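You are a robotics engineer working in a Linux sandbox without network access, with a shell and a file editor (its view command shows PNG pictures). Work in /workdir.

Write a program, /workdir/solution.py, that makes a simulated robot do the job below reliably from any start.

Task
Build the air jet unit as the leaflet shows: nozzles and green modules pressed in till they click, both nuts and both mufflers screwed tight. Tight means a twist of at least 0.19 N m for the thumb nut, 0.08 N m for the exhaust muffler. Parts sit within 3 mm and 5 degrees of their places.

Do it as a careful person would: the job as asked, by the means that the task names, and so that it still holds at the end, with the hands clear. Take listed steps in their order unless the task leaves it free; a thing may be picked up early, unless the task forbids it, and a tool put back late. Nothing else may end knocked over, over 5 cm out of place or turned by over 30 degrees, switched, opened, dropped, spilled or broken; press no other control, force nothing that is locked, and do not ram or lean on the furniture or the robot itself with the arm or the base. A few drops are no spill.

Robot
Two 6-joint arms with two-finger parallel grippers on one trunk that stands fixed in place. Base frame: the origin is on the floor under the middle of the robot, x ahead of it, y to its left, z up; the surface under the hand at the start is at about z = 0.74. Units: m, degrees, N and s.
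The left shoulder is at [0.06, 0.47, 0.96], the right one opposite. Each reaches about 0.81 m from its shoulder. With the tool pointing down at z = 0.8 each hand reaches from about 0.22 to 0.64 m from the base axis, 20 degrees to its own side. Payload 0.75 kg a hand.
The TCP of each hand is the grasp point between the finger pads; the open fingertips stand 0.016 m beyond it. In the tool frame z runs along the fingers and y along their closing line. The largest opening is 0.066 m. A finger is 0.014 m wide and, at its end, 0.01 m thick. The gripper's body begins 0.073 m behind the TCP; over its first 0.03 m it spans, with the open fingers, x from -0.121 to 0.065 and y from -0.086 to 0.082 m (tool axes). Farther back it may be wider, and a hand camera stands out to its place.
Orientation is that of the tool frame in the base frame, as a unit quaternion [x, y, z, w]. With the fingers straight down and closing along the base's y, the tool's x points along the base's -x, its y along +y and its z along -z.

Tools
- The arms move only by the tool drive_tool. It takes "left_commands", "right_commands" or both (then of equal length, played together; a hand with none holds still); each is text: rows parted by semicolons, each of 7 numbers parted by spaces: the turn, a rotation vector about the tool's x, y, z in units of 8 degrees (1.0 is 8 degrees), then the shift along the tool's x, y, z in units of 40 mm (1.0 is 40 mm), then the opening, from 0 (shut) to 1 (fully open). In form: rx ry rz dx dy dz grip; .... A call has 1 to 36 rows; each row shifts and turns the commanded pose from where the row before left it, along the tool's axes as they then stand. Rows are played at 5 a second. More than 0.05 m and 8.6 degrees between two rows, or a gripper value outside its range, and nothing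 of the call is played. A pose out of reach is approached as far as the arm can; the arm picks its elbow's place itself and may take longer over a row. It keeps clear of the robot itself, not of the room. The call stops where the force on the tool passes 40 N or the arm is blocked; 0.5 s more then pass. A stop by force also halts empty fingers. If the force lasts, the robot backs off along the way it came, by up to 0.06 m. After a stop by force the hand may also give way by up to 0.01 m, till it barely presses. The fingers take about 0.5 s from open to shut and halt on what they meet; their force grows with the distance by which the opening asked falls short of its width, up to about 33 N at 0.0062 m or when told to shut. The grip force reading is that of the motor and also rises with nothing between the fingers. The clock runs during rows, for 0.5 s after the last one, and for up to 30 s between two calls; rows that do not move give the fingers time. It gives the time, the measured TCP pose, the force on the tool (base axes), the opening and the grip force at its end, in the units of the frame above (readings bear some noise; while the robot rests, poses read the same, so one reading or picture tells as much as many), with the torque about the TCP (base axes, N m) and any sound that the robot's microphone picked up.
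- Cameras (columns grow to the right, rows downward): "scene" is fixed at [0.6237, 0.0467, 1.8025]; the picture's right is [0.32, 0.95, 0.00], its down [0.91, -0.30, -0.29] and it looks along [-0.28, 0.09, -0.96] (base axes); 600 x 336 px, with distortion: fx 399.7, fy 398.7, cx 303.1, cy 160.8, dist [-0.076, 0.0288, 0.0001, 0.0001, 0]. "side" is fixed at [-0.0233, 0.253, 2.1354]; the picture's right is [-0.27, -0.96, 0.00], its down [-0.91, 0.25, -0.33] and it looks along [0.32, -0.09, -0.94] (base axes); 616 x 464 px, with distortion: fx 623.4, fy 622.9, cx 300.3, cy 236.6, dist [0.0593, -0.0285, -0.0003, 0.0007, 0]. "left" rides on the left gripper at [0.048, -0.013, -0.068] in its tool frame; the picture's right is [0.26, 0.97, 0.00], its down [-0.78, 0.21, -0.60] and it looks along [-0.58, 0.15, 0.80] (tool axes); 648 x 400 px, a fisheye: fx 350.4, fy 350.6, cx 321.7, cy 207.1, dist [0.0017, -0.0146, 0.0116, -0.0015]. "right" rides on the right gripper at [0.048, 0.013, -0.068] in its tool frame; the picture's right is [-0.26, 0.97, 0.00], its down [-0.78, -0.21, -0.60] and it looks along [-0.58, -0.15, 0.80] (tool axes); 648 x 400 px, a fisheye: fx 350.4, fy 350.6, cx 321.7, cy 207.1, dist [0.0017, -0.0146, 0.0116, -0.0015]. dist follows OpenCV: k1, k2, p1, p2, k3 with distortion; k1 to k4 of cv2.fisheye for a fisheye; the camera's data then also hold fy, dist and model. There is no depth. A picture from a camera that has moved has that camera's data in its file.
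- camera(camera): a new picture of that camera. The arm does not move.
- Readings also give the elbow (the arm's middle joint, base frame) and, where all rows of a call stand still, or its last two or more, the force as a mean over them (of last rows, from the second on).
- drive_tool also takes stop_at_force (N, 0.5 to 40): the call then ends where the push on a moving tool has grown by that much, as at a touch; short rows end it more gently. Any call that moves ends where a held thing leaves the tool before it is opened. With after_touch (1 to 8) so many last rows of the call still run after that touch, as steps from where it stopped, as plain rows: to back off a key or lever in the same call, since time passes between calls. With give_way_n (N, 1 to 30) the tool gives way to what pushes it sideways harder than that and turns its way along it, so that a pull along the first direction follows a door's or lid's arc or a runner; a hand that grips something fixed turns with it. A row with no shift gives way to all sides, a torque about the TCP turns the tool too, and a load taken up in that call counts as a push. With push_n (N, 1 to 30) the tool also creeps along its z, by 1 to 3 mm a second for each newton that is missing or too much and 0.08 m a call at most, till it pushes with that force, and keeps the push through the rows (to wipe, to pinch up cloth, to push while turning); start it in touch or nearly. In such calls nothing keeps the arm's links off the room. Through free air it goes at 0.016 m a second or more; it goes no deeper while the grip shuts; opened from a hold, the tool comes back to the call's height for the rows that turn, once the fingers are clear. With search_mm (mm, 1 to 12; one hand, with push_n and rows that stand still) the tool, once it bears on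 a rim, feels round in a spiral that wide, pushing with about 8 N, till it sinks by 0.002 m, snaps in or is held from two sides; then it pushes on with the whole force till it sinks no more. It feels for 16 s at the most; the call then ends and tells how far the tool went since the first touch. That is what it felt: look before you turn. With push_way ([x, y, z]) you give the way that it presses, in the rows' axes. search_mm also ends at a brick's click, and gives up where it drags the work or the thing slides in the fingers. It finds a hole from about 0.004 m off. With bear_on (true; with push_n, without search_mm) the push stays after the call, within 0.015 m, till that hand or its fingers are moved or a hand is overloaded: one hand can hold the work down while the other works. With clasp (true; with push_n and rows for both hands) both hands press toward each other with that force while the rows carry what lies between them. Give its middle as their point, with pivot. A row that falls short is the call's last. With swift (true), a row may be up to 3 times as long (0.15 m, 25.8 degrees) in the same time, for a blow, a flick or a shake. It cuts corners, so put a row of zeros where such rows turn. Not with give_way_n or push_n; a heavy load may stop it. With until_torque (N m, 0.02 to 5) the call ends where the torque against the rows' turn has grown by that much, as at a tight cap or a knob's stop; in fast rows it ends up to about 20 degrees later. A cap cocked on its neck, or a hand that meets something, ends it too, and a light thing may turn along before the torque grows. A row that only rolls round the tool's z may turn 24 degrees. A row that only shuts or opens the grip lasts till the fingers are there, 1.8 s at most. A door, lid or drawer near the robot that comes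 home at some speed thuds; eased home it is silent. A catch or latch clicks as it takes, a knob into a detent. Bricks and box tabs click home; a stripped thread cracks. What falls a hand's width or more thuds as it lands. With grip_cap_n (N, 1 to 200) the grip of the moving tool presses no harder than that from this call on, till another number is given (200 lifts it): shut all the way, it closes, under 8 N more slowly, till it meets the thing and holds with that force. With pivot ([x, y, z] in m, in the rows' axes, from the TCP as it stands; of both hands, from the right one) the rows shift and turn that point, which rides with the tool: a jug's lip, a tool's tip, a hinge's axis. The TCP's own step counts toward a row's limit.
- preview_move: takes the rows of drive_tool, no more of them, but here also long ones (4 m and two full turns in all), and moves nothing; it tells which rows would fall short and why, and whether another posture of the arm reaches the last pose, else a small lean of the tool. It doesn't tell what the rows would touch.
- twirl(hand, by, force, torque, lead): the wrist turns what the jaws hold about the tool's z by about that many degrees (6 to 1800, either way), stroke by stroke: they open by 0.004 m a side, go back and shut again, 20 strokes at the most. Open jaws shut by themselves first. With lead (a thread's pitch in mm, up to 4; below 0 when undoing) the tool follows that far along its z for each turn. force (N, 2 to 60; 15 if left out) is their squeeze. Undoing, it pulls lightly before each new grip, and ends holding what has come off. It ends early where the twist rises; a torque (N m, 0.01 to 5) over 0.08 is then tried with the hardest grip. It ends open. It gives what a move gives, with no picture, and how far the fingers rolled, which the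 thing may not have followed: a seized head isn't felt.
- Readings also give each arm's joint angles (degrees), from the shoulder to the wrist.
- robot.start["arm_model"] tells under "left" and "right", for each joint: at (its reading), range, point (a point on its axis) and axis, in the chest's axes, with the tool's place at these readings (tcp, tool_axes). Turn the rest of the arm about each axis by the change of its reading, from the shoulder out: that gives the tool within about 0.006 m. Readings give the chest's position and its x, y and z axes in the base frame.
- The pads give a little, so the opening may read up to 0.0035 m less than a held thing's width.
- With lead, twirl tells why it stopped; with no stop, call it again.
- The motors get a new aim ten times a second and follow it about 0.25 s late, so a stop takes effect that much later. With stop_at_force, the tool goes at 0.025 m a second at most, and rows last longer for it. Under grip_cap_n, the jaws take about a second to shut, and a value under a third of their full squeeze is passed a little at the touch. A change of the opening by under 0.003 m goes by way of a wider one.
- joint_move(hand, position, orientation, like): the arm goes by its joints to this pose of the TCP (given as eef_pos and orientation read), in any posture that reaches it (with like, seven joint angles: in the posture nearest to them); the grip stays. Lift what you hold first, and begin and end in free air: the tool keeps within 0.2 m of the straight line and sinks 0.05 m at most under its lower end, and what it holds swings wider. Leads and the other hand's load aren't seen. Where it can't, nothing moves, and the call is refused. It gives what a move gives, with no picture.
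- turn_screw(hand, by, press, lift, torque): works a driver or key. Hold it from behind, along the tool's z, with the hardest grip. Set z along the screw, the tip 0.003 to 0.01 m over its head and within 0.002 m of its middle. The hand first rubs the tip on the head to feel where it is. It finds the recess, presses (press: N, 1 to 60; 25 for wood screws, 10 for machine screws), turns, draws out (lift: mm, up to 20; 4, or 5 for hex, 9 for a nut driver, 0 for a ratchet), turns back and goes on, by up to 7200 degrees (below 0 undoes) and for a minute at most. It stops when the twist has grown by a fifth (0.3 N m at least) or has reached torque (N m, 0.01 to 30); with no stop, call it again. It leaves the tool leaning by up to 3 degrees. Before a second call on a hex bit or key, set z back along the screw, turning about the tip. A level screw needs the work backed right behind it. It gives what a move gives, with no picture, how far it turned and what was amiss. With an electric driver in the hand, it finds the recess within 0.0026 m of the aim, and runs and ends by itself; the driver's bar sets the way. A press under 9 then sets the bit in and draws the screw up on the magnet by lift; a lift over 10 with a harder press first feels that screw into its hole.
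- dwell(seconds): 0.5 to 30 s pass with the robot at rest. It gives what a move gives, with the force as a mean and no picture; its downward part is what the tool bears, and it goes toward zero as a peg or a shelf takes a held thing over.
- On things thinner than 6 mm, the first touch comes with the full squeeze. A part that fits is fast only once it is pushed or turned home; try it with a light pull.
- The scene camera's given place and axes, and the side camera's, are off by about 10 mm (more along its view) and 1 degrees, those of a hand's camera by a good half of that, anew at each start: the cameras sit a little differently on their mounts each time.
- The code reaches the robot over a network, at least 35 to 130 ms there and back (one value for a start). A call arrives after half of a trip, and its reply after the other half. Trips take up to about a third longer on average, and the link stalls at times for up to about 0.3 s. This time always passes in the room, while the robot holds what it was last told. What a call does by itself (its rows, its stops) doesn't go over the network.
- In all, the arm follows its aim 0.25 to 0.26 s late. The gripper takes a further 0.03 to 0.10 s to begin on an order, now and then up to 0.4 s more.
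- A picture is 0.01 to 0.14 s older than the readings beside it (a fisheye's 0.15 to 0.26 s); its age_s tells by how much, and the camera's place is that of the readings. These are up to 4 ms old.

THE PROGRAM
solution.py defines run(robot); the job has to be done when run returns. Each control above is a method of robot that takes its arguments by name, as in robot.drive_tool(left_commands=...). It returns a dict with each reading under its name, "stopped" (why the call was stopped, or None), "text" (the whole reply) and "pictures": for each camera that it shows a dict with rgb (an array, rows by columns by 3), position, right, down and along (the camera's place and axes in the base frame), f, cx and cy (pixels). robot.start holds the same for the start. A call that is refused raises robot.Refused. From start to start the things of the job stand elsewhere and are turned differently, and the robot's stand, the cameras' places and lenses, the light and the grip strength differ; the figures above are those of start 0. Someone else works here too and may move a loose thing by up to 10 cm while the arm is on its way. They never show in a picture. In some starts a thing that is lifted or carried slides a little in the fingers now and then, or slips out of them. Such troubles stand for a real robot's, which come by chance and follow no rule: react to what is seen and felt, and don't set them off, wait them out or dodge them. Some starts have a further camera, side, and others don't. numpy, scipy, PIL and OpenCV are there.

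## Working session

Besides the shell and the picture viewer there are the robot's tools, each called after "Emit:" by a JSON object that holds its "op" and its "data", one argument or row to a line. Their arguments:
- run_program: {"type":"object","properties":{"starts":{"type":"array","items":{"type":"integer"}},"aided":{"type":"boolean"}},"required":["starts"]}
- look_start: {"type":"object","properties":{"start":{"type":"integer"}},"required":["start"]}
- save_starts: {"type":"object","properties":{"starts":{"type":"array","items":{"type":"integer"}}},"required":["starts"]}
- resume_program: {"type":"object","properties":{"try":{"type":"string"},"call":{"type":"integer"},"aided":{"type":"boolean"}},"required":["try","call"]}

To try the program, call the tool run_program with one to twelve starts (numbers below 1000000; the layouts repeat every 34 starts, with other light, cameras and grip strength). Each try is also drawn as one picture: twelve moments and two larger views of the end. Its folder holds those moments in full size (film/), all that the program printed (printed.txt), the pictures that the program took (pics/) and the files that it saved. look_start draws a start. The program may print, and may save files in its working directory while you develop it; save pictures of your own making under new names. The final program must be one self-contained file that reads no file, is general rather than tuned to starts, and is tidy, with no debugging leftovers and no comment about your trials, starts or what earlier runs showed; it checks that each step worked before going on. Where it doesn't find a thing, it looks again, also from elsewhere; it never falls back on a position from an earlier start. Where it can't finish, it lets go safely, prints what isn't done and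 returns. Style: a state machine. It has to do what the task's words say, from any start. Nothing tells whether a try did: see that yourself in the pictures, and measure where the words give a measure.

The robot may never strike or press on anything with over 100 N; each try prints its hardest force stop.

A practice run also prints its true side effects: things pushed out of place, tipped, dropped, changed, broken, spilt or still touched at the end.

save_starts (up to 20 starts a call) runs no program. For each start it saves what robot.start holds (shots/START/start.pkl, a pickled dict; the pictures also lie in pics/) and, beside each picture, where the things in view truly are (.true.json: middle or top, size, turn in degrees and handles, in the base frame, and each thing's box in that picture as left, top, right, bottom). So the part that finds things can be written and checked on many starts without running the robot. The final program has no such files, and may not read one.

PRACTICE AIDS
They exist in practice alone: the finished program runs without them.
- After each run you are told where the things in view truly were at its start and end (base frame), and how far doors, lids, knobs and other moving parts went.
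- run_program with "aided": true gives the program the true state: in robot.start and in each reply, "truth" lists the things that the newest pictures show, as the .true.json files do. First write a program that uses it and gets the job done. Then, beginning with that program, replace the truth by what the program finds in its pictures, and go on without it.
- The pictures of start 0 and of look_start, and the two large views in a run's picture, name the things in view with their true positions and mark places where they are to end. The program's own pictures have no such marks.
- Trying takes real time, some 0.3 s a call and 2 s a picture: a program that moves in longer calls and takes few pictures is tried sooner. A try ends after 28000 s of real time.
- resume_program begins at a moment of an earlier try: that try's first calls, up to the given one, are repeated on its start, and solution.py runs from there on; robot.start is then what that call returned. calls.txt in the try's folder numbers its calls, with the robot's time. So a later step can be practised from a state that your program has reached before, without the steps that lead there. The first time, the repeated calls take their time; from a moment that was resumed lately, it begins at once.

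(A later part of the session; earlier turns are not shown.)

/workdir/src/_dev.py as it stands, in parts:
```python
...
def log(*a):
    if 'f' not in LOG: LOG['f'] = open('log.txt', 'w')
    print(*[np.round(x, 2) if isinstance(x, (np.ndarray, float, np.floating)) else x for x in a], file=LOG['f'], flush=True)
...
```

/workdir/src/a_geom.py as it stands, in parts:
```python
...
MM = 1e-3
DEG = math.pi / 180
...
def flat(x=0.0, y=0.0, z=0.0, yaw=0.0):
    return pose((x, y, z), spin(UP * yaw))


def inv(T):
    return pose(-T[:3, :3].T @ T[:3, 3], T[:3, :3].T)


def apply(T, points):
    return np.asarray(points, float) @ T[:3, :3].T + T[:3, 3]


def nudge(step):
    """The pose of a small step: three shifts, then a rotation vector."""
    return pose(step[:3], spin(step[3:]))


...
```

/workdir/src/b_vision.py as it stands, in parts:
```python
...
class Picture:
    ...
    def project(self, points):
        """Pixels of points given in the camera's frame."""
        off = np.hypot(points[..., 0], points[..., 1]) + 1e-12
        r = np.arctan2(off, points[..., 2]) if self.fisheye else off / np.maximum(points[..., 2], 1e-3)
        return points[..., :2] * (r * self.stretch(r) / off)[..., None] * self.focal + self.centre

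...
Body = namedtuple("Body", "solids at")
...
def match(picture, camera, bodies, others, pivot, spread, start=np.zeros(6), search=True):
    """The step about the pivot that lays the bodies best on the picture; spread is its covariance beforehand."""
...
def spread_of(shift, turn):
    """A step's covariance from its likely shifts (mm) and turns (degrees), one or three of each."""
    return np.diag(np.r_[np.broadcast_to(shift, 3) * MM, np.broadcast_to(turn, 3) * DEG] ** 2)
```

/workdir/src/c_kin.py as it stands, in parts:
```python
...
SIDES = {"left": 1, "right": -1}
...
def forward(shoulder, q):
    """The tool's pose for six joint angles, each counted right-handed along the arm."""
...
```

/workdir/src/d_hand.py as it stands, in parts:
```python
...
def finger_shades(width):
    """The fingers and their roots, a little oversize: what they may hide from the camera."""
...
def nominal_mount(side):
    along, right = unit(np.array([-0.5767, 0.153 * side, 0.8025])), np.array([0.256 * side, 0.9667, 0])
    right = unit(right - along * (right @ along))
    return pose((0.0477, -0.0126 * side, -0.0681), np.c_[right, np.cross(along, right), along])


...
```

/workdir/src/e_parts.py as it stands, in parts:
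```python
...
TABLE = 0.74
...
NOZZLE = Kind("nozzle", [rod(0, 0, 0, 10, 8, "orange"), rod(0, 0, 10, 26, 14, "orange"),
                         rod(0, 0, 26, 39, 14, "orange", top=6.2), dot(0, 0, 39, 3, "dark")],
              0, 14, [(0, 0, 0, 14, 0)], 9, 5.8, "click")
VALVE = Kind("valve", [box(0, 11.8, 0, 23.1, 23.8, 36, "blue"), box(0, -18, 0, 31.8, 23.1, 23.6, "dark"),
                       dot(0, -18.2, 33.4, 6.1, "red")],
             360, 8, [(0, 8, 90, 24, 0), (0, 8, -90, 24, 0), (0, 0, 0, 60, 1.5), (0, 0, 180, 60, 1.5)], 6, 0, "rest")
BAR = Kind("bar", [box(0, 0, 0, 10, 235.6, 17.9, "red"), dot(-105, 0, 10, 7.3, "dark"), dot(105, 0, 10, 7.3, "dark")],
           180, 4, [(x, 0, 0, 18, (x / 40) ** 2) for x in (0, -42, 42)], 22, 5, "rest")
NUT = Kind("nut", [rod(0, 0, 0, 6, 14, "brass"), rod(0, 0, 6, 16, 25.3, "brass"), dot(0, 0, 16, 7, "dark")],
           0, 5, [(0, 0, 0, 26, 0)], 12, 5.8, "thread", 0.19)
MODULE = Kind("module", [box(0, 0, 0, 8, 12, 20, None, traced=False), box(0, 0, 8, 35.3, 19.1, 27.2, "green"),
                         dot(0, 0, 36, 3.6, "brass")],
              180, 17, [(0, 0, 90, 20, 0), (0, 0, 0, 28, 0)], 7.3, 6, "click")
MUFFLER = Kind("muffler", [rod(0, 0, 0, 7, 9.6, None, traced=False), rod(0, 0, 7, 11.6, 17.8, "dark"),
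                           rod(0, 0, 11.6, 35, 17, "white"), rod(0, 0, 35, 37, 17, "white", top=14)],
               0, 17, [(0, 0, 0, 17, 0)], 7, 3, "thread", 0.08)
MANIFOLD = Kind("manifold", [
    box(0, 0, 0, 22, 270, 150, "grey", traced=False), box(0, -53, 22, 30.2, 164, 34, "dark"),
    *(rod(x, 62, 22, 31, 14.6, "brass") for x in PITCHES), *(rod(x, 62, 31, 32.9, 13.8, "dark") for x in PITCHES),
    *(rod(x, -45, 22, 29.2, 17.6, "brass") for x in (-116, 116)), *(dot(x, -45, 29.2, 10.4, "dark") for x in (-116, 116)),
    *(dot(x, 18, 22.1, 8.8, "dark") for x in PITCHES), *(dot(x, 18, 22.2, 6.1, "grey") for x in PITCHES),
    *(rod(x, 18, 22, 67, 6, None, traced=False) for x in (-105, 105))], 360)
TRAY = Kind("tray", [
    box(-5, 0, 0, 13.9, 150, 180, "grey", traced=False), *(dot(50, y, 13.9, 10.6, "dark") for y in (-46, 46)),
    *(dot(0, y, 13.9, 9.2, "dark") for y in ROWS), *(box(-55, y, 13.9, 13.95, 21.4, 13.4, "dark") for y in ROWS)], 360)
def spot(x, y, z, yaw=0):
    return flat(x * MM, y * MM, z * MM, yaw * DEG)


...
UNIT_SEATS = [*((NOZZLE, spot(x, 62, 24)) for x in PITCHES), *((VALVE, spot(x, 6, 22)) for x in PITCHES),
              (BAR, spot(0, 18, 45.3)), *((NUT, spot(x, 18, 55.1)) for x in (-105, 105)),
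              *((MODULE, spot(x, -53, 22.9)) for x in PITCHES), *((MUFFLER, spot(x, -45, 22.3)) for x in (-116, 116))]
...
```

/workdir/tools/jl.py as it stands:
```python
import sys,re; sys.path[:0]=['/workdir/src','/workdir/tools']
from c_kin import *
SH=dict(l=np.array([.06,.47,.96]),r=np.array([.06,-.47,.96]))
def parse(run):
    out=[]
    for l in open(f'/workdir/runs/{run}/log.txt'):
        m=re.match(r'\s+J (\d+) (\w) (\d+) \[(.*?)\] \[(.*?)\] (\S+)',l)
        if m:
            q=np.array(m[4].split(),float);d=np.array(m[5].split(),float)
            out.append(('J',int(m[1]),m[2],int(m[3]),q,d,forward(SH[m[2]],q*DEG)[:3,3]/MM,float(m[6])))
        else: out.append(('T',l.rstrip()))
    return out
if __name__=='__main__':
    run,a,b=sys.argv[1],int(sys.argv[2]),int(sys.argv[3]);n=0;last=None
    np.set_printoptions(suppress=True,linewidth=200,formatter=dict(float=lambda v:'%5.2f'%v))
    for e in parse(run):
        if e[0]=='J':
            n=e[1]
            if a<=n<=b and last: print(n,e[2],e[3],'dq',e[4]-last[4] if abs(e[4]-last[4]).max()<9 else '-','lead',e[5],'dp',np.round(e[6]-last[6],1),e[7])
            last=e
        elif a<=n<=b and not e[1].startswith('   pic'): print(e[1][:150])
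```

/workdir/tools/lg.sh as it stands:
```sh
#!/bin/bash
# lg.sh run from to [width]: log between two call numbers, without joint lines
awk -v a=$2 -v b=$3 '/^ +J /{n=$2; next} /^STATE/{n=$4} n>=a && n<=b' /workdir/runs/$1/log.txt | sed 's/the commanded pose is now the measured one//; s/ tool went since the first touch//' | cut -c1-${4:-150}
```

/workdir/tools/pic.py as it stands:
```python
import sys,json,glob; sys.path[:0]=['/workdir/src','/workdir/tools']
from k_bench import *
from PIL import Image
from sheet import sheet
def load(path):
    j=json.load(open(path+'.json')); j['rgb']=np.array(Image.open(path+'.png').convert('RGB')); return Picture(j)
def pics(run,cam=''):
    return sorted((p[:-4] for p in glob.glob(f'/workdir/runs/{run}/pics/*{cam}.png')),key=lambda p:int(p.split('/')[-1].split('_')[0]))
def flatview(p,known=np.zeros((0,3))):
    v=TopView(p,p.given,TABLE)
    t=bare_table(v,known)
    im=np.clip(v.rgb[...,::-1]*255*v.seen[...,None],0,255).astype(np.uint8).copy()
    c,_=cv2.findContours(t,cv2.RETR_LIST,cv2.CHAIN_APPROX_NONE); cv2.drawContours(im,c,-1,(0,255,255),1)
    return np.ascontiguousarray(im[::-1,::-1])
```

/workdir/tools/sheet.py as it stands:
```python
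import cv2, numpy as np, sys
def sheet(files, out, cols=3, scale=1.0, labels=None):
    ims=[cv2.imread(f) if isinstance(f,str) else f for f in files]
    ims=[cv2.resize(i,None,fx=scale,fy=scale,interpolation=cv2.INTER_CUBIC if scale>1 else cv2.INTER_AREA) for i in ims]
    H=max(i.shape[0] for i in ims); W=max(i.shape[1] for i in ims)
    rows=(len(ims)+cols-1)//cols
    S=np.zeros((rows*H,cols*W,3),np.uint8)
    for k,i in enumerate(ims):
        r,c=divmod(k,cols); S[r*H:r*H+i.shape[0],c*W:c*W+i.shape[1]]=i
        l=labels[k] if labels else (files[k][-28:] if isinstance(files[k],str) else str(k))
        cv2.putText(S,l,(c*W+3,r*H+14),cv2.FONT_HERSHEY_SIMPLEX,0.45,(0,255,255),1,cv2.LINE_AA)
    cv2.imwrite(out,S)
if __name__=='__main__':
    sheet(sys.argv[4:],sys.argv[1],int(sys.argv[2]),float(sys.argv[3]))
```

```bash
cd /workdir && for r in 015_start4 015_start6 015_start8 017_start1 017_start6 017_start8 017_start10 017_start15; do echo "== $r"; awk '/^STATE/{on=($0~/fit bar/)} on' runs/$r/log.txt | grep "pick\|obs bar\|load bar\|aligned\|lower\|STOP\|sunk\|part bar\|drop" | sed 's/the commanded pose is now the measured one//; s/ tool went since the first touch//; s/stopped in row 3 (left hand): it sank and bears again, or is held from two sides/SANK/; s/  */ /g' | awk '/lower/{printf "%s ", $3; next} {print}' | cut -c1-130; done
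```

```text
== 015_start4
 pick 0.13 left tilt 0.0 across 18 [544.8 258.19 760. ]
 obs bar 1.0 206 [-1.02 -2.11 0.69] [-0.13 -0.07 -0.08]
 load bar 1.0 156 [ 0.05 0.28 -0.24] [-0.5 -0.47 0.09] 
 drop 0.11 [383.9 190.05 785.3 ] True
 load bar 1.0 155 [-0.1 0.19 -0.8 ] [-0.33 -0.18 -0.03] 
 load bar 0.97 152 [ 0.14 0.22 -0.69] [-0.3 -0.3 0.05] 
 aligned [-0.69 -0.79 -0.21 -0.58 -0.1 -0.19]
 load bar 0.99 152 [ 0.1 0.23 -0.66] [-0.32 -0.29 0.06] 
 aligned [-0.32 0.81 0.03 -0.18 -0.17 -0.03]
20.15 16.13 11.31 9.2  STOP left [-0.9 0.9 3. ] the left: [-0.0007, -0.0006, -0.0061] | SANK; 
2.92  load bar 1.0 134 [ 0.26 0.38 -0.24] [-0.59 0.84 0.32] 
 sunk [ 1.35 0.67 2.59 0.53 2.8 -0.49]
 part bar 1.0 189 [-0.03 -0.01 -0.89] [ 0.47 -0.34 -0.33]
== 015_start6
 pick 0.11 left tilt 0.0 across 18 [529.11 141.61 760. ]
 obs bar 0.99 239 [-0.94 1.19 -0.09] [ 0.09 0.06 -0.02]
 load bar 1.0 154 [-0.35 0.04 0.18] [-0.16 0.08 0.04] 
 drop 0.1 [343.97 148.32 785.3 ] True
 load bar 0.99 146 [-0.01 0.06 -0.21] [-0.04 0.23 -0. ] 
 load bar 1.0 123 [ 0.02 0.07 -0.18] [-0.05 0.2 -0.01] 
 aligned [-1.08 -0.2 0.72 0.19 0.8 -0.11]
 load bar 0.99 149 [-0.01 0.06 -0.16] [-0.05 0.2 -0. ] 
 aligned [-0.28 -0.29 1.05 0.12 0.61 -0.1 ]
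18.11 12.78 9.35 5.64 1.63 0.23  load bar 0.94 129 [ 0.11 0.05 -0.49] [ 0.09 0.72 -0. ] 
 sunk [ 0.42 -0.12 0.6 0.81 -0.3 0.08]
 part bar 0.97 170 [-0.06 0.01 0.35] [-0.06 0.16 0.02]
== 015_start8
 pick 0.22 left tilt 0.0 across 18 [503.38 315.36 760. ]
 obs bar 1.0 201 [-1.15 -0.97 0.06] [-0.03 0.02 -0.05]
 load bar 1.0 157 [-0.13 0.15 0.25] [-0.26 -0.1 0.08] 
 drop 0.11 [375.83 205.34 785.3 ] True
 load bar 1.0 156 [-0.18 0.09 -0.16] [-0.12 0.12 0.04] 
 load bar 1.0 150 [-0.2 0.1 -0.12] [-0.13 0.1 0.03] 
 aligned [ 0.04 0.3 -0.87 0.03 -0.09 -0.15]
20.9 15.78 10.76 9.25 9.04  STOP left [-0.6 0.7 1.2] the left: [-0.0002, -0.0009, -0.01] | SANK; 
-0.77  load bar 1.0 138 [ 0.09 0.17 -0.1 ] [-0.21 0.41 -0.08] 
 sunk [ 1.86 0.16 -0.53 -0.5 0.07 0.08]
 part bar 1.0 180 [-0.06 -0.06 0.09] [-0.17 -0. 0.1 ]
== 017_start1
 pick 1.6 left tilt 6.0 across 18 [550.88 275.28 760.64]
 obs bar 1.0 180 [-1.57 -0.65 -0.15] [ 0.01 0.07 -0.12]
 load bar 0.99 150 [-0.14 0.1 0.57] [-0.35 -0.4 0.13] 
 drop 1.57 [398.92 207.96 785.3 ] True
 load bar 1.0 151 [-0.14 0.1 -0.02] [-0.16 0.03 0.05] 
 load bar 1.0 136 [-0.18 0.1 0.04] [-0.21 0.02 0.05] 
 aligned [ 0.16 0.21 -0.69 0.03 -0.07 -0.03]
21.72 15.79 11.76 10.16  STOP left [-0.7 0.8 1.1] the left: [0.0013, 0.0001, -0.0102] | SANK; 
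 load bar 1.0 131 [ 0.02 0.15 -0.1 ] [-0.29 -0.37 -0.17] 
 sunk [ 1.14 0.6 -0.03 0.24 0.15 0.03]
 part bar 1.0 159 [-0.12 -0.63 0.3 ] [-0.08 0. -0.2 ]
== 017_start6
 pick 0.94 left tilt 12.0 across 18 [529.32 142.48 761.11]
 obs bar 1.0 158 [-1.3 1.13 -0.91] [ 0.11 0.14 -0.02]
 load bar 1.0 143 [-0.17 0.03 -0.01] [-0.09 0.01 0.03] 
 drop 0.89 [344.7 148.03 785.3 ] True
 load bar 0.94 101 [-0.13 0.05 -0.28] [-0.06 0.14 -0.01] 
 load bar 0.99 119 [-0.11 0.05 -0.39] [-0.05 0.17 -0.02] 
 aligned [-0.41 0.51 0.59 0.07 0.43 -0.03]
21.67 16.11 15.33  STOP left [-1.6 -0.1 -0.3] the left: [-0.0025, 0.0008, -0.0164] | SANK; 
 load bar 0.88 109 [-0.42 0.02 -1.52] [0.43 1.9 0.62] 
 sunk [ 2.21 -0.65 0.3 1.55 -1.41 -0.39]
 part bar 0.95 121 [-0.05 0.55 0.15] [-0.16 0.38 0.03]
== 017_start8
 pick 1.66 left tilt 6.0 across 18 [503.29 316.51 760.64]
 obs bar 1.0 180 [-1.22 -0.93 0.19] [-0.03 0.02 -0.02]
 load bar 1.0 152 [-0.24 0.1 0.18] [-0.23 -0.13 0.13] 
 drop 1.53 [375.78 205.43 785.3 ] True
 load bar 1.0 148 [-0.25 0.05 -0.26] [-0.03 0.1 0.11] 
 load bar 1.0 151 [-0.29 0.05 -0.24] [-0.07 0.09 0.12] 
 aligned [ 0.13 0.49 -0.16 -0.08 -0.29 -0.04]
21.33 17.49 11.46 7.83 4.49  load bar 0.99 134 [ 0.02 0.14 -0.16] [-0.13 2.79 0.36] 
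 sunk [-0.02 0.54 4.84 0.31 2.36 -0.05]
 part bar 1.0 159 [-0.02 -0.11 0.02] [-0. -0.23 0.01]
== 017_start10
 pick 1.55 left tilt 6.0 across 18 [580.03 320.77 760.64]
 obs bar 1.0 183 [-0.69 -0.31 0.29] [ 0.02 0.02 -0.11]
 load bar 1.0 159 [-0.28 0.06 0.11] [-0.11 -0.16 0.01] 
 drop 1.53 [396.64 206.15 785.3 ] True
 load bar 1.0 156 [-0.13 0.05 -0.03] [-0.06 -0.16 -0.01] 
 load bar 1.0 159 [ 0.04 0.06 -0.07] [-0.01 -0.28 0.01] 
 aligned [ 0.26 0.29 0.59 0.4 -0.03 0.02]
18.35 15.27 10.95 7.13 3.79  load bar 1.0 144 [-0.18 0.07 -0.09] [-0.17 -3.35 0.18] 
 sunk [ 1.95 0.32 4.05 0.04 -3.19 -0.01]
 part bar 1.0 158 [ 0.06 -0.4 0.48] [-0.46 -0.1 -0.21]
== 017_start15
 pick 1.59 left tilt 6.0 across 18 [524.92 464.71 760.64]
 obs bar 1.0 219 [0.18 0.28 0.63] [ 0.01 -0.08 0.04]
 load bar 1.0 143 [-0.44 0.08 -0.02] [-0.18 -0.21 0.15] 
 drop 1.58 [485.39 154.98 785.3 ] True
 load bar 1.0 143 [-0.59 0.06 -0.52] [-0.12 0.05 0.11] 
 load bar 1.0 139 [-0.53 0.07 -0.55] [-0.09 0.05 0.1 ] 
 aligned [ 0.33 0.39 -1.06 -0.07 0.1 0.06]
22.05 16.86 12.16 7.87 2.37  load bar 1.0 128 [-0.25 0.16 -0.03] [-0.31 -0.11 0.2 ] 
 sunk [ 1.2 1.17 2.11 -0.08 -0.16 -0.2 ]
 part bar 1.0 160 [-0.08 -0.83 -0.02] [-0.14 -0.05 -0.13]
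```

```bash
cd /workdir && awk '/^STATE/{on=($0~/fit bar/)} on' runs/017_start1/log.txt | grep "pic \|STATE" | tr '\n' ';' | cut -c1-600; echo; awk '/^STATE/{on=($0~/fit bar/)} on' runs/017_start14/log.txt | grep "pic " | head -5 | tr '\n' ';'; for r in 017_start1 017_start4 017_start6 017_start8 017_start10 017_start14 017_start15; do awk '/^STATE/{k=$NF} /sunk/{gsub(/[][]/," "); printf "%s %5.1f %5.1f %5.1f | ", substr(k,1,3), $2,$3,$4} END{print ""}' runs/$r/log.txt; done; grep -h "^mount" runs/017*/log.txt
```

```text
STATE choose call 343 t 605.9 fit bar;STATE approach call 343 t 605.9 fit bar;   pic 88 call 345 left;STATE grip call 345 t 614.0 fit bar;STATE lift call 347 t 617.3 fit bar;   pic 89 call 349 left;STATE carry call 349 t 619.4 fit bar;STATE align call 349 t 619.4 fit bar;   pic 90 call 351 left;   pic 91 call 359 left;STATE sink call 359 t 635.4 fit bar;   pic 92 call 366 left;STATE release call 366 t 649.1 fit bar;STATE review call 368 t 652.3 fit bar;   pic 93 call 369 left;

   pic 76 call 293 left;   pic 77 call 300 left;   pic 78 call 302 left;   pic 79 call 310 left;   pic 80 call 319 left;val   0.1   0.4   0.7 | val   0.3   0.2   0.5 | val   0.6   0.3   0.6 | val  -0.5  -0.2  -0.3 | bar   1.1   0.6  -0.0 | nut   0.8  -0.4   4.7 | nut   0.6   0.4   4.8 | muf  -0.1  -0.1   3.0 | muf   0.7  -0.0   1.9 | 
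val  -0.3   0.1   0.0 | val   0.2   0.8   0.1 | val  -0.0   0.2   0.8 | val   0.4   0.1   0.4 | bar   2.5   0.1   8.4 | bar   1.6   0.5  -1.5 | nut  -0.1   0.3   5.4 | nut  -0.1  -0.6   5.6 | muf  -0.5  -0.2   4.3 | muf  -0.2   0.2   3.4 | 
val  -0.4  -0.3   0.3 | val  -0.2   1.5  -1.2 | val  -0.3  -0.2   0.0 | val  -0.4   1.6  -1.4 | bar   2.2  -0.7   0.3 | nut   0.3   0.1   5.5 | nut  -0.1   0.1   5.8 | muf   0.0   0.0   3.3 | muf   0.3  -0.1   2.6 | 
val  -0.4  -0.0   0.3 | val  -0.3  -0.1   0.1 | val  -0.2  -0.0   0.5 | val   0.1   0.0   0.1 | bar  -0.0   0.5   4.8 | nut  -0.1  -0.5   5.9 | nut  -0.3  -0.5   5.5 | mod   0.1   0.2   3.1 | muf   0.4   0.0   3.3 | muf  -0.2  -0.1   3.7 | 
noz  -0.8   0.0   2.1 | val   0.8   0.7   0.6 | val   0.6   0.8   0.2 | val   0.3  -0.1   0.1 | val   0.6  -0.2   0.7 | bar   1.9   0.3   4.0 | nut  -0.2   0.2   5.2 | nut   0.3  -0.1   5.4 | muf  -0.2   0.0   2.9 | muf  -0.1  -0.1   3.2 | 
val   0.6   0.1   0.5 | val  -0.1   0.3   0.5 | val   0.3   0.3   0.6 | val   0.2  -0.1  -0.0 | bar   2.5   6.0   7.4 | 
val   0.4   0.6   0.3 | val  -0.5  -0.6   0.1 | val   0.4   0.4   0.4 | val   0.4  -0.3   0.6 | bar   1.2   1.2   2.1 | nut   0.1   0.2   5.4 | nut   0.1   0.1   5.4 | muf  -0.0  -0.1   2.6 | muf  -0.2  -0.5   3.5 | 
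mount left 0.93 [ 1.94  1.02 -4.67  0.21  0.12  0.42]
mount right 0.95 [-1.92 -7.   -3.31 -0.23 -0.24  0.07]
mount left 0.93 [ 3.58 -4.67 -3.74  0.28 -0.24 -0.44]
mount right 0.96 [-4.17 -4.05  6.08  0.14 -0.01  0.12]
mount left 0.93 [-0.04 -2.83 10.2   0.02 -0.03  0.29]
mount right 0.94 [-0.69 -0.11 -6.77  0.08  0.09  0.2 ]
mount left 0.95 [ 0.61  3.91  2.21  0.15 -0.57 -0.29]
mount right 0.94 [ 6.27 -0.49 10.62  0.23  0.33 -0.09]
mount left 0.94 [-0.84  4.08 -6.9  -0.5   0.39  0.04]
mount right 0.94 [-2.8   2.46  8.17  0.34  0.18  0.47]
mount left 0.88 [ 3.96  0.62 -7.44 -0.13  0.2  -0.16]
mount right 0.96 [-0.03  3.43 -8.45 -0.77 -0.   -0.14]
mount left 0.88 [ 0.88 -4.27  4.37  0.37  0.36  0.35]
mount right 0.95 [ -2.71   2.98 -14.12  -0.36   0.17  -0.15]
```

```bash
cd /workdir && python3 - <<'E'
import sys; sys.path[:0]=['/workdir/tools']
from pic import *
def f(run,call):
    c=[p for p in pics(run,'left')]
    return c
r='017_start1'
P=[p for p in pics(r) if 'scene' not in p and 'side' not in p]
print(len(P),[p[-12:] for p in P[88:96]])
sheet([f'/workdir/runs/{r}/o091_p.jpg',f'/workdir/runs/{r}/o092_p.jpg','/workdir/runs/017_start14/o079_p.jpg','/workdir/runs/017_start14/o080_p.jpg'],'/workdir/v/a.png',2,1.0)
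E
```

```text
189 ['ics/384_left', 'ics/386_left', 'ics/391_left', 'ics/393_left', 'ics/401_left', 'ics/409_left', 'ics/412_left', 'ics/414_left']
```

View /workdir/v/a.png

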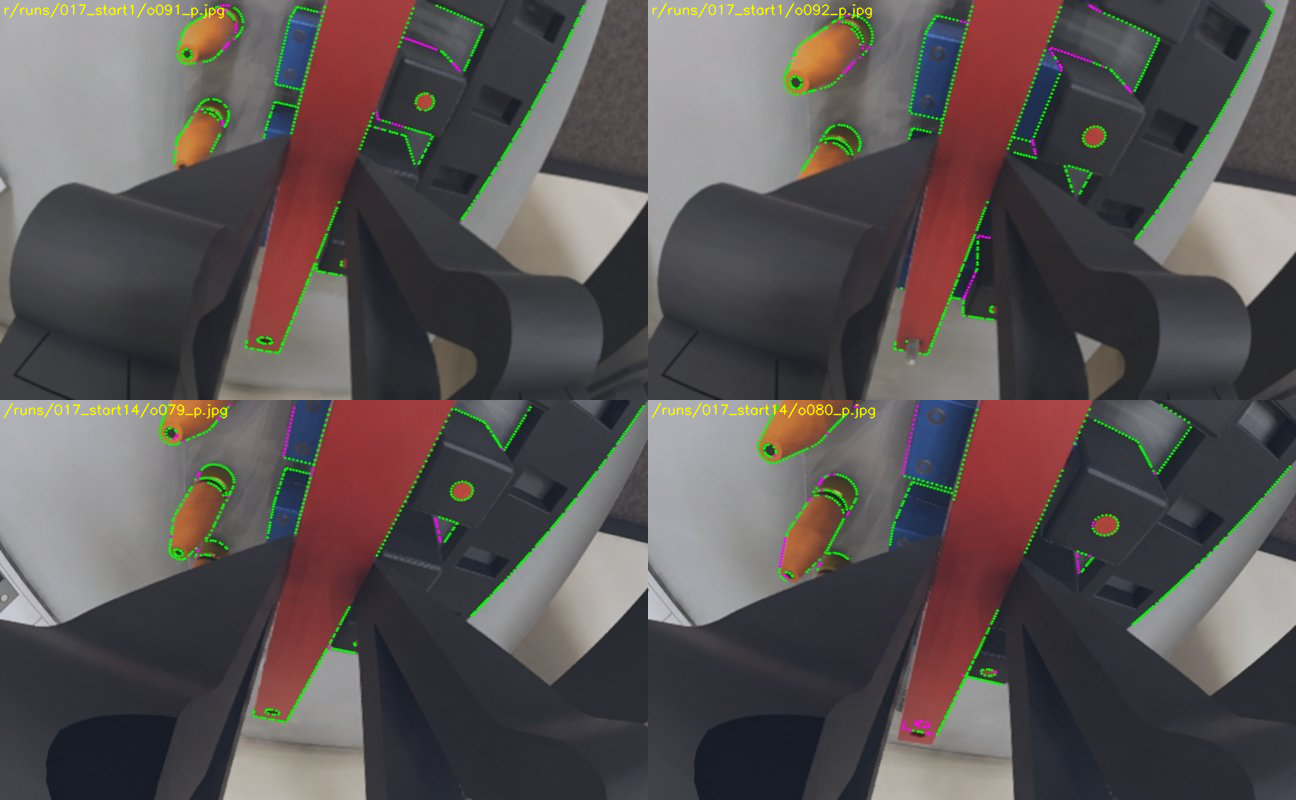

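```bash
cd /workdir && cat >> tools/pic.py <<'E'
import re
KINDS={k.name:k for k in (NOZZLE,VALVE,BAR,NUT,MODULE,MUFFLER,MANIFOLD,TRAY)}
def nums(l): return np.array(re.findall(r'-?\d+\.?\d*(?:e-?\d+)?',l),float)
def shot_of(run,number):
    """picture, approximate true camera pose, tool, width, manifold pose for the run's hand picture of that number"""
    L=open(f'/workdir/runs/{run}/log.txt').read().split('\n')
    mounts={l.split()[1]:nominal_mount(SIDES[l.split()[1]])@nudge(nums(l)[1:]*np.repeat([MM,DEG],3)) for l in L if l.startswith('mount')}
    o=nums([l for l in L if l.startswith('offsets')][-1]); off=dict(left=o[:6]*DEG,right=o[6:12]*DEG)
    yaw=nums([l for l in L if l.startswith('found manifold')][0])[2]*DEG
    k=next(i for i,l in enumerate(L) if l.startswith('   pic %d '%number)); hand=L[k].split()[-1]
    j=[l for l in L[:k] if re.match(r' +J \d+ '+hand[0],l)][-1]; v=nums(j)
    tool=forward(np.array([.06,.47*SIDES[hand],.96]),v[2:8]*DEG+off[hand])
    P=[p for p in pics(run) if p.endswith(('left','right')) and not p.split('/')[-1].startswith('000')]
    return load(P[number-1]),tool@mounts[hand],tool,v[-1]*MM,flat(o[12]*MM,o[13]*MM,TABLE,yaw),mounts[hand]
def unit_bodies(at,upto): return [Body(MANIFOLD.solids,at)]+[Body(k.solids,at@s) for k,s in UNIT_SEATS[:upto]]
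E
cat > /tmp/v2.py <<'E'
import sys; sys.path[:0]=['/workdir/tools']
from pic import *
import _dev
ims=[]
for run in ('017_start1','017_start4','017_start6','015_start8','015_start6','017_start15'):
    L=open(f'/workdir/runs/{run}/log.txt').read().split('\n')
    k=next(i for i,l in enumerate(L) if l.startswith('STATE release') and l.endswith('bar'))
    n=int([l for l in L[:k] if l.startswith('   pic')][-1].split()[1])
    p,cam,tool,w,at,mount=shot_of(run,n)
    sh=[Body(finger_shades(w),tool)]; seat=UNIT_SEATS[8][1]
    for sp in (spread_of(4,2),spread_of(1,1)):
        piv=at@seat
        f=match(p,cam,unit_bodies(at,8),sh+[Body(BAR.solids,at@seat)],piv,sp); at=piv@nudge(f.step)@inv(piv)@at
    bar=at@seat
    if (inv(tool)@bar)[0,0]>0: bar=bar@spot(0,0,0,180)
    p.marks=[]
    f2=match(p,cam,[Body(BAR.solids,bar)],sh,bar,spread_of((3,1,.05),(.05,.02,.5)))
    f3=match(p,cam,[Body(BAR.solids,bar)],sh,bar,spread_of((3,1,2),(1,2,.5)))
    print(run,n,'manifold %.2f'%f.score,'bar flat',np.round(f2.step[:3]/MM,2),'free',np.round(f3.step[:3]/MM,2),np.round(f3.step[3:]/DEG,2))
    im=np.clip(p.rgb[...,::-1]*255,0,255).astype(np.uint8)
    px=lambda q:p.project(apply(inv(cam)@bar,np.array(q)*MM))
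    c=px([105,0,10]).astype(int); S=8
    crop=cv2.resize(im[c[1]-22:c[1]+22,c[0]-26:c[0]+26],None,fx=S,fy=S,interpolation=cv2.INTER_CUBIC)
    pts=[[105+3.65*np.cos(a),3.65*np.sin(a),10] for a in np.arange(0,6.3,.4)]+[[117.8,y,10] for y in range(-9,10,2)]+[[105+3*np.cos(a),3*np.sin(a),21.7] for a in np.arange(0,6.3,.5)]+[[x,y,10] for y in(-9,9) for x in range(90,118,3)]
    for u in px(pts): cv2.circle(crop,tuple(int(v) for v in (u-c+[26.5,22.5])*S),2,(0,255,0),-1)
    ims.append(crop)
sheet(ims,'/workdir/v/a.png',3,1)
E
python3 /tmp/v2.py
```

```text
017_start1 92 manifold 0.86 bar flat [1.27 0.8  0.  ] free [0.73 0.79 0.03] [-0.04 -0.13 -0.07]
017_start4 95 manifold 0.89 bar flat [ 0.16  0.25 -0.  ] free [ 1.17  0.6  -1.27] [ 0.15 -0.41 -0.14]
017_start6 91 manifold 0.80 bar flat [ 0.52 -0.56 -0.01] free [ 0.73 -0.34 -0.78] [ 0.13 -0.36 -0.08]
015_start8 73 manifold 0.76 bar flat [ 0.59  0.13 -0.  ] free [ 0.79  0.18 -0.28] [-0.12 -0.1   0.07]
015_start6 91 manifold 0.75 bar flat [1.7  0.09 0.  ] free [-0.33  0.01  0.4 ] [-0.03 -0.46  0.07]
017_start15 97 manifold 0.71 bar flat [6.77 1.81 0.01] free [1.73 1.31 1.95] [-0.17 -0.28 -0.18]
```

View /workdir/v/a.png

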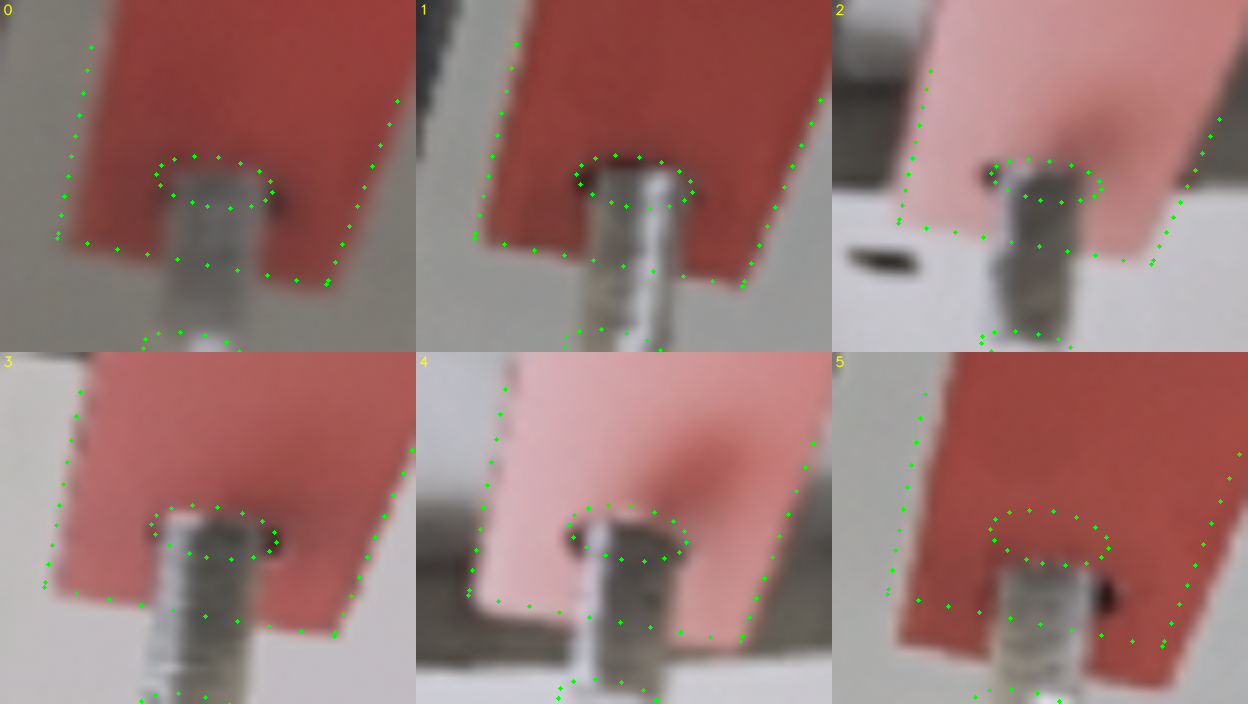

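```bash
cd /workdir && tools/lg.sh 017_start1 184 215 130 | grep -v "pic "; echo; tools/lg.sh 017_start1 279 300 150; echo; tools/lg.sh 017_start8 272 280 130 | grep -v "pic "
```

```text
   settled 1 [-0.2  -0.54 -0.76] [0.15 0.13 0.26]
   shut 13.0 32.9 [-3.7 -2.5  0.5]
STATE lift call 185 t 347.8 fit nozzle
   load nozzle 0.9 52 [-0.79 -0.25  0.02] [ 0.47 -1.08  0.01] 
STATE carry call 187 t 349.9 fit nozzle
   drop 1.0 [320.   0. 740.] False
STATE set_down call 187 t 349.9 fit nozzle
   load nozzle 0.9 52 [-0.78 -0.24 -0.01] [ 0.37 -0.93  0.01] 
   unsettled [-2.49 -0.73  0.24] [-0.32  0.45  0.05]
   lower -0.74 3.63 [-0.7  0.2  1.5]
SETBACK call 195 set_down something is in the way of the nozzle
STATE recover call 195 t 362.1 fit nozzle
STATE carry call 196 t 364.9 fit nozzle
   drop 1.0 [400.   0. 740.] False
STATE set_down call 196 t 364.9 fit nozzle
   load nozzle 0.91 53 [-0.43 -0.14  0.75] [ 0.63 -1.1   0.02] 
   unsettled [-1.13 -4.1  -5.23] [-0.37  0.07  0.04]
   lower 4.73 5.44 [-4.1 -5.6  1.3]
   lower 0.23 4.71 [-2.6 -3.4  1.4]
SETBACK call 205 set_down something is in the way of the nozzle
STATE recover call 205 t 377.0 fit nozzle
STATE carry call 206 t 379.8 fit nozzle
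   drop 1.12 [300. -60. 740.] False
STATE set_down call 206 t 379.8 fit nozzle
   load nozzle 0.9 52 [-0.4  -0.12  0.82] [ 0.62 -1.24  0.02] 
   settled 1 [-0.05  0.99 -0.95] [0.12 0.22 0.27]
   lower 0.45 1.66 [-2.4 -1.5  1.4]
   lower -2 0.14 [-3.  -4.   5.6]
   obs nozzle 1.0 65 [-0.87 -0.47 -0.23] [-0.05  0.03  0.  ]
STATE choose call 215 t 393.2 fit nozzle
   pick 0.11 left tilt 0.0 across 14 [300.62 -60.32 770.  ]
STATE approach call 215 t 393.2 fit nozzle

   pic 73 call 280 left
   obs valve 0.92 136 [ 1.09 -0.23  0.03] [ 0.02 -0.05  0.17]
STATE grip call 280 t 503.6 fit valve
   settled 1 [ 0.8   0.27 -0.69] [-0.62 -0.   -0.1 ]
   shut 23.2 33.0 [-1.1 -0.3  0.7]
STATE lift call 283 t 507.8 fit valve
   STOP left [-1.3 -0.9  0.3] stopped in row 8 (left hand): the held thing left the tool; 
SETBACK call 285 lift the valve has left the fingers
STATE recover call 285 t 511.2 fit valve
STATE choose call 287 t 514.5 fit valve
   pick 1.42 left tilt 0.0 across 24 [522.54 444.62 764.  ]
STATE approach call 287 t 514.5 fit valve
   pic 74 call 289 left
   obs valve 0.81 113 [ 0.3  -0.09 -0.02] [-0.02  0.01 -0.06]
STATE grip call 289 t 521.3 fit valve
   settled 1 [-0.27 -0.21  0.92] [-0.08 -0.15 -0.34]
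   shut 23.4 33.5 [-1.8  0.7  0.6]
STATE lift call 292 t 525.6 fit valve
   pic 75 call 294 left
   load valve 0.87 130 [-0.   -0.   -0.52] [ 0.26  0.15 -0.15] 
STATE carry call 294 t 527.8 fit valve
   drop 1.4 [383.5 189.7 762. ] True
STATE align call 294 t 527.8 fit valve
   pic 76 call 296 left
   obs manifold 0.83 419 [-0.8   0.83  0.15] [ 0.18  0.1  -0.08]
   load valve 0.81 122 [ 0.07 -0.05 -0.57] [ 0.36  0.04 -0.39] 
   settled 1 [-0.52  0.17  0.97] [-0.13  0.01  0.08]
   pic 77 call 300 left
   obs manifold 0.82 394 [ 0.23 -0.01  0.07] [ 0.11  0.05 -0.02]
   load valve 0.73 109 [ 0.08 -0.06 -0.6 ] [ 0.27  0.02 -0.37] 
   aligned [-0.34 -0.03  1.62 -0.19 -0.03  0.01]
STATE sink call 300 t 538.5 fit valve

   shut 24.6 33.0 [-5.   4.5 -0.2]
STATE lift call 272 t 487.6 fit nut
   load nut 0.76 60 [0.55 0.1  0.06] [-0.08  0.03  0.  ] 
STATE carry call 274 t 489.8 fit nut
   drop 1.48 [560. 180. 740.] False
STATE set_down call 274 t 489.8 fit nut
   load nut 0.77 61 [ 0.79  0.12 -0.06] [-0.16  0.14  0.03] 
   settled 1 [ 0.67 -0.02 -0.3 ] [-0.3  -0.43 -0.16]
   lower -0.2 4.02 [-1.5  0.5  1.5]
SETBACK call 279 set_down something is in the way of the nut
STATE recover call 279 t 499.9 fit nut
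STATE carry call 280 t 502.9 fit nut
   drop 1.49 [600. 520. 740.] False
STATE set_down call 280 t 502.9 fit nut
```

```bash
cd /workdir && python3 tools/jl.py 017_start1 188 208 | grep -v "STATE\|load\|drop"; python3 tools/jl.py 017_start1 283 285; python3 tools/jl.py 017_start8 275 280| grep -v "STATE\|load\|drop"; grep -c "relax refused" runs/017*/log.txt | tr '\n' ' '; for r in runs/017*; do echo -n "$(grep -c ' settled' $r/log.txt)/$(grep -c unsettled $r/log.txt) "; done
```

```text
188 r 18 dq - lead [-0.26 -2.34  2.90  0.62 -1.97 -0.65] dp [-179.60 181.10 -34.30] 13.0
190 r 4 dq [-0.30  0.51  1.44 -0.46 -3.01  0.56] lead [-0.27 -2.04  2.36  0.49 -1.52 -0.26] dp [ 4.20 -1.50 -11.90] 13.0
191 r 2 dq [ 0.02 -0.17  0.32 -0.07 -0.51  0.29] lead [-0.02 -3.55  2.06  1.01 -1.24 -0.47] dp [ 0.30  0.40  0.10] 13.0
192 r 2 dq [-0.03  0.04  0.21  0.20  0.31 -0.21] lead [ 0.07 -2.81  1.85  0.91 -1.19 -0.92] dp [-1.50 -1.90 -1.30] 13.0
193 r 2 dq [ 0.00 -0.04 -0.24  0.39  0.21 -0.15] lead [-0.29 -2.17  1.23  0.94 -0.98 -1.06] dp [-0.70  1.30  1.50] 13.0
194 r 2 dq [ 0.07 -0.08  0.68 -0.63 -0.93  0.30] lead [ 0.07 -2.69  1.40  0.80 -0.79 -0.48] dp [ 1.00 -1.10 -2.60] 13.0
   unsettled [-2.49 -0.73  0.24] [-0.32  0.45  0.05]
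195 r 3 dq [ 0.05  0.04 -0.04  0.01 -0.92  0.03] lead [-0.30 -1.46  1.06  0.84 -0.67 -0.77] dp [ 1.30  3.10 -0.20] 13.0
   lower -0.74 3.63 [-0.7  0.2  1.5]
SETBACK call 195 set_down something is in the way of the nozzle
196 r 11 dq - lead [-0.24 -3.27  0.66  0.49 -0.66 -0.75] dp [-0.50  2.30 93.70] 13.0
197 r 12 dq - lead [-0.02 -2.30  3.33  0.51 -2.30 -0.12] dp [81.70 -4.80 -72.20] 13.0
199 r 5 dq [ 0.54  1.15  0.49  0.23 -2.69 -0.02] lead [ 0.08 -2.15  2.68  0.58 -1.36 -0.46] dp [-2.80  6.60 -14.30] 13.0
200 r 2 dq [ 0.01 -0.20  0.56 -0.23  0.17  0.06] lead [-0.54 -2.74  2.14  0.62 -1.22 -0.21] dp [-1.00 -2.50 -0.80] 13.0
201 r 2 dq [-0.04  0.30  0.01  0.02 -0.07  0.46] lead [-0.58 -2.16  2.13  0.77 -1.32 -0.64] dp [-0.20 -0.80 -3.10] 13.0
202 r 2 dq [-0.05  0.25 -0.29  0.07  0.41 -0.42] lead [-0.59 -4.16  2.42  0.70 -1.73 -0.99] dp [-0.30 -0.80 -1.00] 13.0
203 r 2 dq [ 0.00  0.10 -1.06  0.04  0.80  0.15] lead [-0.27 -2.47  2.06  0.26 -1.50 -0.37] dp [ 1.00  1.60  4.40] 13.0
   unsettled [-1.13 -4.1  -5.23] [-0.37  0.07  0.04]
204 r 3 dq [-0.01  0.75 -0.76 -0.02 -0.24 -0.02] lead [-0.26 -2.38  2.34  0.67 -1.89 -0.68] dp [ 1.40  1.50 -3.80] 13.0
   lower 4.73 5.44 [-4.1 -5.6  1.3]
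205 r 4 dq [-0.01  0.87 -1.60  0.03 -0.36 -0.01] lead [-0.26 -2.43  2.70  0.63 -1.84 -0.70] dp [ 3.50  4.70 -0.80] 13.0
   lower 0.23 4.71 [-2.6 -3.4  1.4]
SETBACK call 205 set_down something is in the way of the nozzle
206 r 11 dq - lead [-0.28 -5.07  5.15  0.63 -3.19 -0.49] dp [ 3.90  5.70 99.90] 13.0
207 r 14 dq - lead [-0.21 -1.09  0.82  0.42 -0.57 -0.67] dp [-112.00 -74.00 -81.20] 13.0
283 l 1 dq [ 0.00  0.04 -0.09  0.08 -0.18 -0.42] lead [-0.08 -0.81 -0.57  0.14  0.24 -0.01] dp [ 1.10  0.40  0.00] 23.2
   shut 23.2 33.0 [-1.1 -0.3  0.7]
STATE lift call 283 t 507.8 fit valve
284 l 8 dq [ 0.05 -6.48 -0.72 -0.19  7.01  0.02] lead [-0.13 -1.48 -1.13 -0.11  0.39  0.28] dp [ 0.40 -0.70 46.70] 0.0
   STOP left [-1.3 -0.9  0.3] stopped in row 8 (left hand): the held thing left the tool; the commanded pose is now the measured one
285 l 0 dq [-0.07 -0.02  0.02  0.15  0.50 -0.18] lead [-0.02 -1.14 -0.63 -0.14 -0.19  0.00] dp [-1.80 -0.40  0.10] 0.0
SETBACK call 285 lift the valve has left the fingers
STATE recover call 285 t 511.2 fit valve
275 l 21 dq - lead [ 0.13 -0.86 -0.70 -0.18 -0.08 -0.09] dp [-40.50 154.50 -23.80] 24.6
277 l 5 dq [-0.28  2.04 -0.56  0.80 -0.80 -1.40] lead [-0.23 -1.09 -0.26  0.42 -0.28 -0.54] dp [-2.00 -2.70 -16.30] 24.6
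278 l 2 dq [-0.01 -0.02  0.04 -0.36  0.69  0.49] lead [ 0.03 -1.25 -0.11  0.04 -0.06  0.22] dp [-1.30  2.20 -0.50] 24.6
   settled 1 [ 0.67 -0.02 -0.3 ] [-0.3  -0.43 -0.16]
279 l 3 dq [ 0.07  0.19 -0.18  0.50 -0.52 -0.50] lead [-0.05 -0.59 -0.47  0.20 -0.12 -0.41] dp [ 1.90 -1.30 -0.30] 24.6
   lower -0.2 4.02 [-1.5  0.5  1.5]
SETBACK call 279 set_down something is in the way of the nut
280 l 12 dq - lead [ 0.08 -2.53 -0.54  0.46 -0.20 -0.25] dp [ 0.00  0.60 100.80] 24.6
runs/017_start1/log.txt:0 runs/017_start10/log.txt:0 runs/017_start11/log.txt:0 runs/017_start14/log.txt:0 runs/017_start15/log.txt:0 runs/017_start4/log.txt:0 runs/017_start6/log.txt:0 runs/017_start8/log.txt:0 77/6 76/5 0/0 23/2 79/15 69/4 74/8 67/1 
```

```bash
cd /workdir && grep -E "^ +J [0-9]+ r" runs/017_start1/log.txt | awk '$2>=130 && $2<=212' | sed 's/  */ /g' | cut -c1-120; grep "^offsets" runs/017_start1/log.txt | tail -1; sed -n '188p;197p' runs/017_start1/calls.txt | cut -c1-300
```

```text
 J 138 r 31 [ 36.24 50.88 -32.9 1.69 72.89 86.91] [-0.37 -0.98 0.97 0.47 -0.98 -0. ] 27.8
 J 140 r 4 [ 36.3 53.71 -31.18 1.86 68.13 87.03] [ 0.01 -0.74 0.17 0.57 -0.32 -0.19] 27.8
 J 141 r 2 [ 36.31 53.79 -31.23 2.15 67.86 86.93] [-0.15 -1.23 -0. 0.67 -0.35 -0.67] 27.8
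 J 142 r 1 [ 36.31 53.83 -31.29 2.15 67.89 86.93] [-0.16 -1.26 0.06 0.68 -0.38 -0.67] 13.0
 J 143 r 8 [ 36.32 49.72 -32.53 2.03 73.08 86.91] [-0.16 -2.3 -0.7 0.51 -0.02 -0.23] 13.0
 J 145 r 25 [ 60.46 49.63 -24.89 2.61 68.12 -1.65] [-0.17 -1.34 0.35 0.31 -0.26 -0.24] 13.0
 J 147 r 3 [ 59.96 50.85 -24.96 2.51 66.77 -1.39] [-0.39 -1.48 0.84 0.65 -0.71 0.18] 13.0
 J 148 r 3 [ 60. 51.21 -25.04 2.36 66.69 -1.05] [-0.24 -1.11 0.21 0.57 -0.92 -0.47] 13.0
 J 149 r 2 [ 59.99 51.19 -24.99 2.35 66.41 -1.06] [-0.2 -1.01 0.06 0.44 -0.41 -0.12] 13.0
 J 150 r 2 [ 60. 51.31 -25.14 2.14 66.54 -0.65] [-0.21 -1.12 0.21 0.65 -0.55 -0.53] 21.9
 J 151 r 7 [ 59.97 47.76 -26.98 2.18 72.14 -0.65] [-0.18 -3.06 0.58 0.38 -1.14 -0.1 ] 21.9
 J 153 r 16 [ 87.29 -13.62 43.75 1.92 60.67 -1.88] [ 0.06 -2.19 0.94 0.37 -0.01 -0.59] 21.9
 J 181 r 22 [ 32.89 43.82 -19.6 1.53 66.22 8.95] [-0.64 -1.38 1.45 0.77 -0.8 -0.67] 28.1
 J 183 r 5 [ 32.85 47.22 -18.7 1.68 62.14 8.98] [-0.43 -1.29 1.21 0.79 -0.75 -1.43] 28.1
 J 184 r 2 [ 32.82 47.46 -18.78 1.6 62.13 8.86] [-0.67 -1.36 0.87 0.92 -0.86 -1.59] 28.1
 J 185 r 1 [ 32.74 47.48 -18.8 1.77 62.19 8.83] [-0.58 -1.39 0.89 0.75 -0.92 -1.56] 13.0
 J 186 r 8 [ 32.8 42.72 -19.76 1.63 67.45 8.74] [-0.39 -2.47 0.01 0.75 -0.26 -0.95] 13.0
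 J 188 r 18 [ 60.4 49.85 -26.37 2.58 69.12 -1.5 ] [-0.26 -2.34 2.9 0.62 -1.97 -0.65] 13.0
 J 190 r 4 [ 60.1 50.36 -24.93 2.12 66.11 -0.94] [-0.27 -2.04 2.36 0.49 -1.52 -0.26] 13.0
 J 191 r 2 [ 60.12 50.19 -24.61 2.05 65.6 -0.65] [-0.02 -3.55 2.06 1.01 -1.24 -0.47] 13.0
 J 192 r 2 [ 60.09 50.23 -24.4 2.25 65.91 -0.86] [ 0.07 -2.81 1.85 0.91 -1.19 -0.92] 13.0
 J 193 r 2 [ 60.09 50.19 -24.64 2.64 66.12 -1.01] [-0.29 -2.17 1.23 0.94 -0.98 -1.06] 13.0
 J 194 r 2 [ 60.16 50.11 -23.96 2.01 65.19 -0.71] [ 0.07 -2.69 1.4 0.8 -0.79 -0.48] 13.0
 J 195 r 3 [ 60.21 50.15 -24. 2.02 64.27 -0.68] [-0.3 -1.46 1.06 0.84 -0.67 -0.77] 13.0
 J 196 r 11 [ 60.2 42.52 -28.45 2.37 75.8 -0.64] [-0.24 -3.27 0.66 0.49 -0.66 -0.75] 13.0
 J 197 r 12 [ 52.8 60.34 -48.58 2.71 79.88 7. ] [-0.02 -2.3 3.33 0.51 -2.3 -0.12] 13.0
 J 199 r 5 [ 53.34 61.49 -48.09 2.94 77.19 6.98] [ 0.08 -2.15 2.68 0.58 -1.36 -0.46] 13.0
 J 200 r 2 [ 53.35 61.29 -47.53 2.71 77.36 7.04] [-0.54 -2.74 2.14 0.62 -1.22 -0.21] 13.0
 J 201 r 2 [ 53.31 61.59 -47.52 2.73 77.29 7.5 ] [-0.58 -2.16 2.13 0.77 -1.32 -0.64] 13.0
 J 202 r 2 [ 53.26 61.84 -47.81 2.8 77.7 7.08] [-0.59 -4.16 2.42 0.7 -1.73 -0.99] 13.0
 J 203 r 2 [ 53.26 61.94 -48.87 2.84 78.5 7.23] [-0.27 -2.47 2.06 0.26 -1.5 -0.37] 13.0
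 J 204 r 3 [ 53.25 62.69 -49.63 2.82 78.26 7.21] [-0.26 -2.38 2.34 0.67 -1.89 -0.68] 13.0
 J 205 r 4 [ 53.24 63.56 -51.23 2.85 77.9 7.2 ] [-0.26 -2.43 2.7 0.63 -1.84 -0.7 ] 13.0
 J 206 r 11 [ 53.25 60.67 -64.69 2.85 92.76 7.21] [-0.28 -5.07 5.15 0.63 -3.19 -0.49] 13.0
 J 207 r 14 [58.68 36.23 -1.26 3.78 55.08 41.46] [-0.21 -1.09 0.82 0.42 -0.57 -0.67] 13.0
 J 209 r 5 [58.08 38.43 -1.9 3.38 53.98 41.37] [-0.28 -1.2 0.34 0.59 -0.7 -0.31] 13.0
 J 210 r 2 [58.49 38.61 -1.54 3.19 54.31 42.12] [ 0.01 -1.13 0.96 0.97 -0.64 -0.76] 13.0
 J 211 r 3 [58.48 38.99 -1.51 3.09 53.67 42.15] [-0.22 -1.13 0.65 0.72 -0.88 -0.83] 13.0
 J 212 r 3 [58.48 39.31 -1.78 3.1 53.79 42.02] [-0.22 -1.15 0.93 0.6 -1.53 -0.66] 13.0
offsets [-1.3   0.25 -0.46  2.81 -1.5  -1.94] [ 0.55  0.53 -0.98 -1.85 -0.52  1.74] [379.05 211.55] [ 507.   -112.33]
188 355.0 s drive_tool
197 368.6 s drive_tool
```

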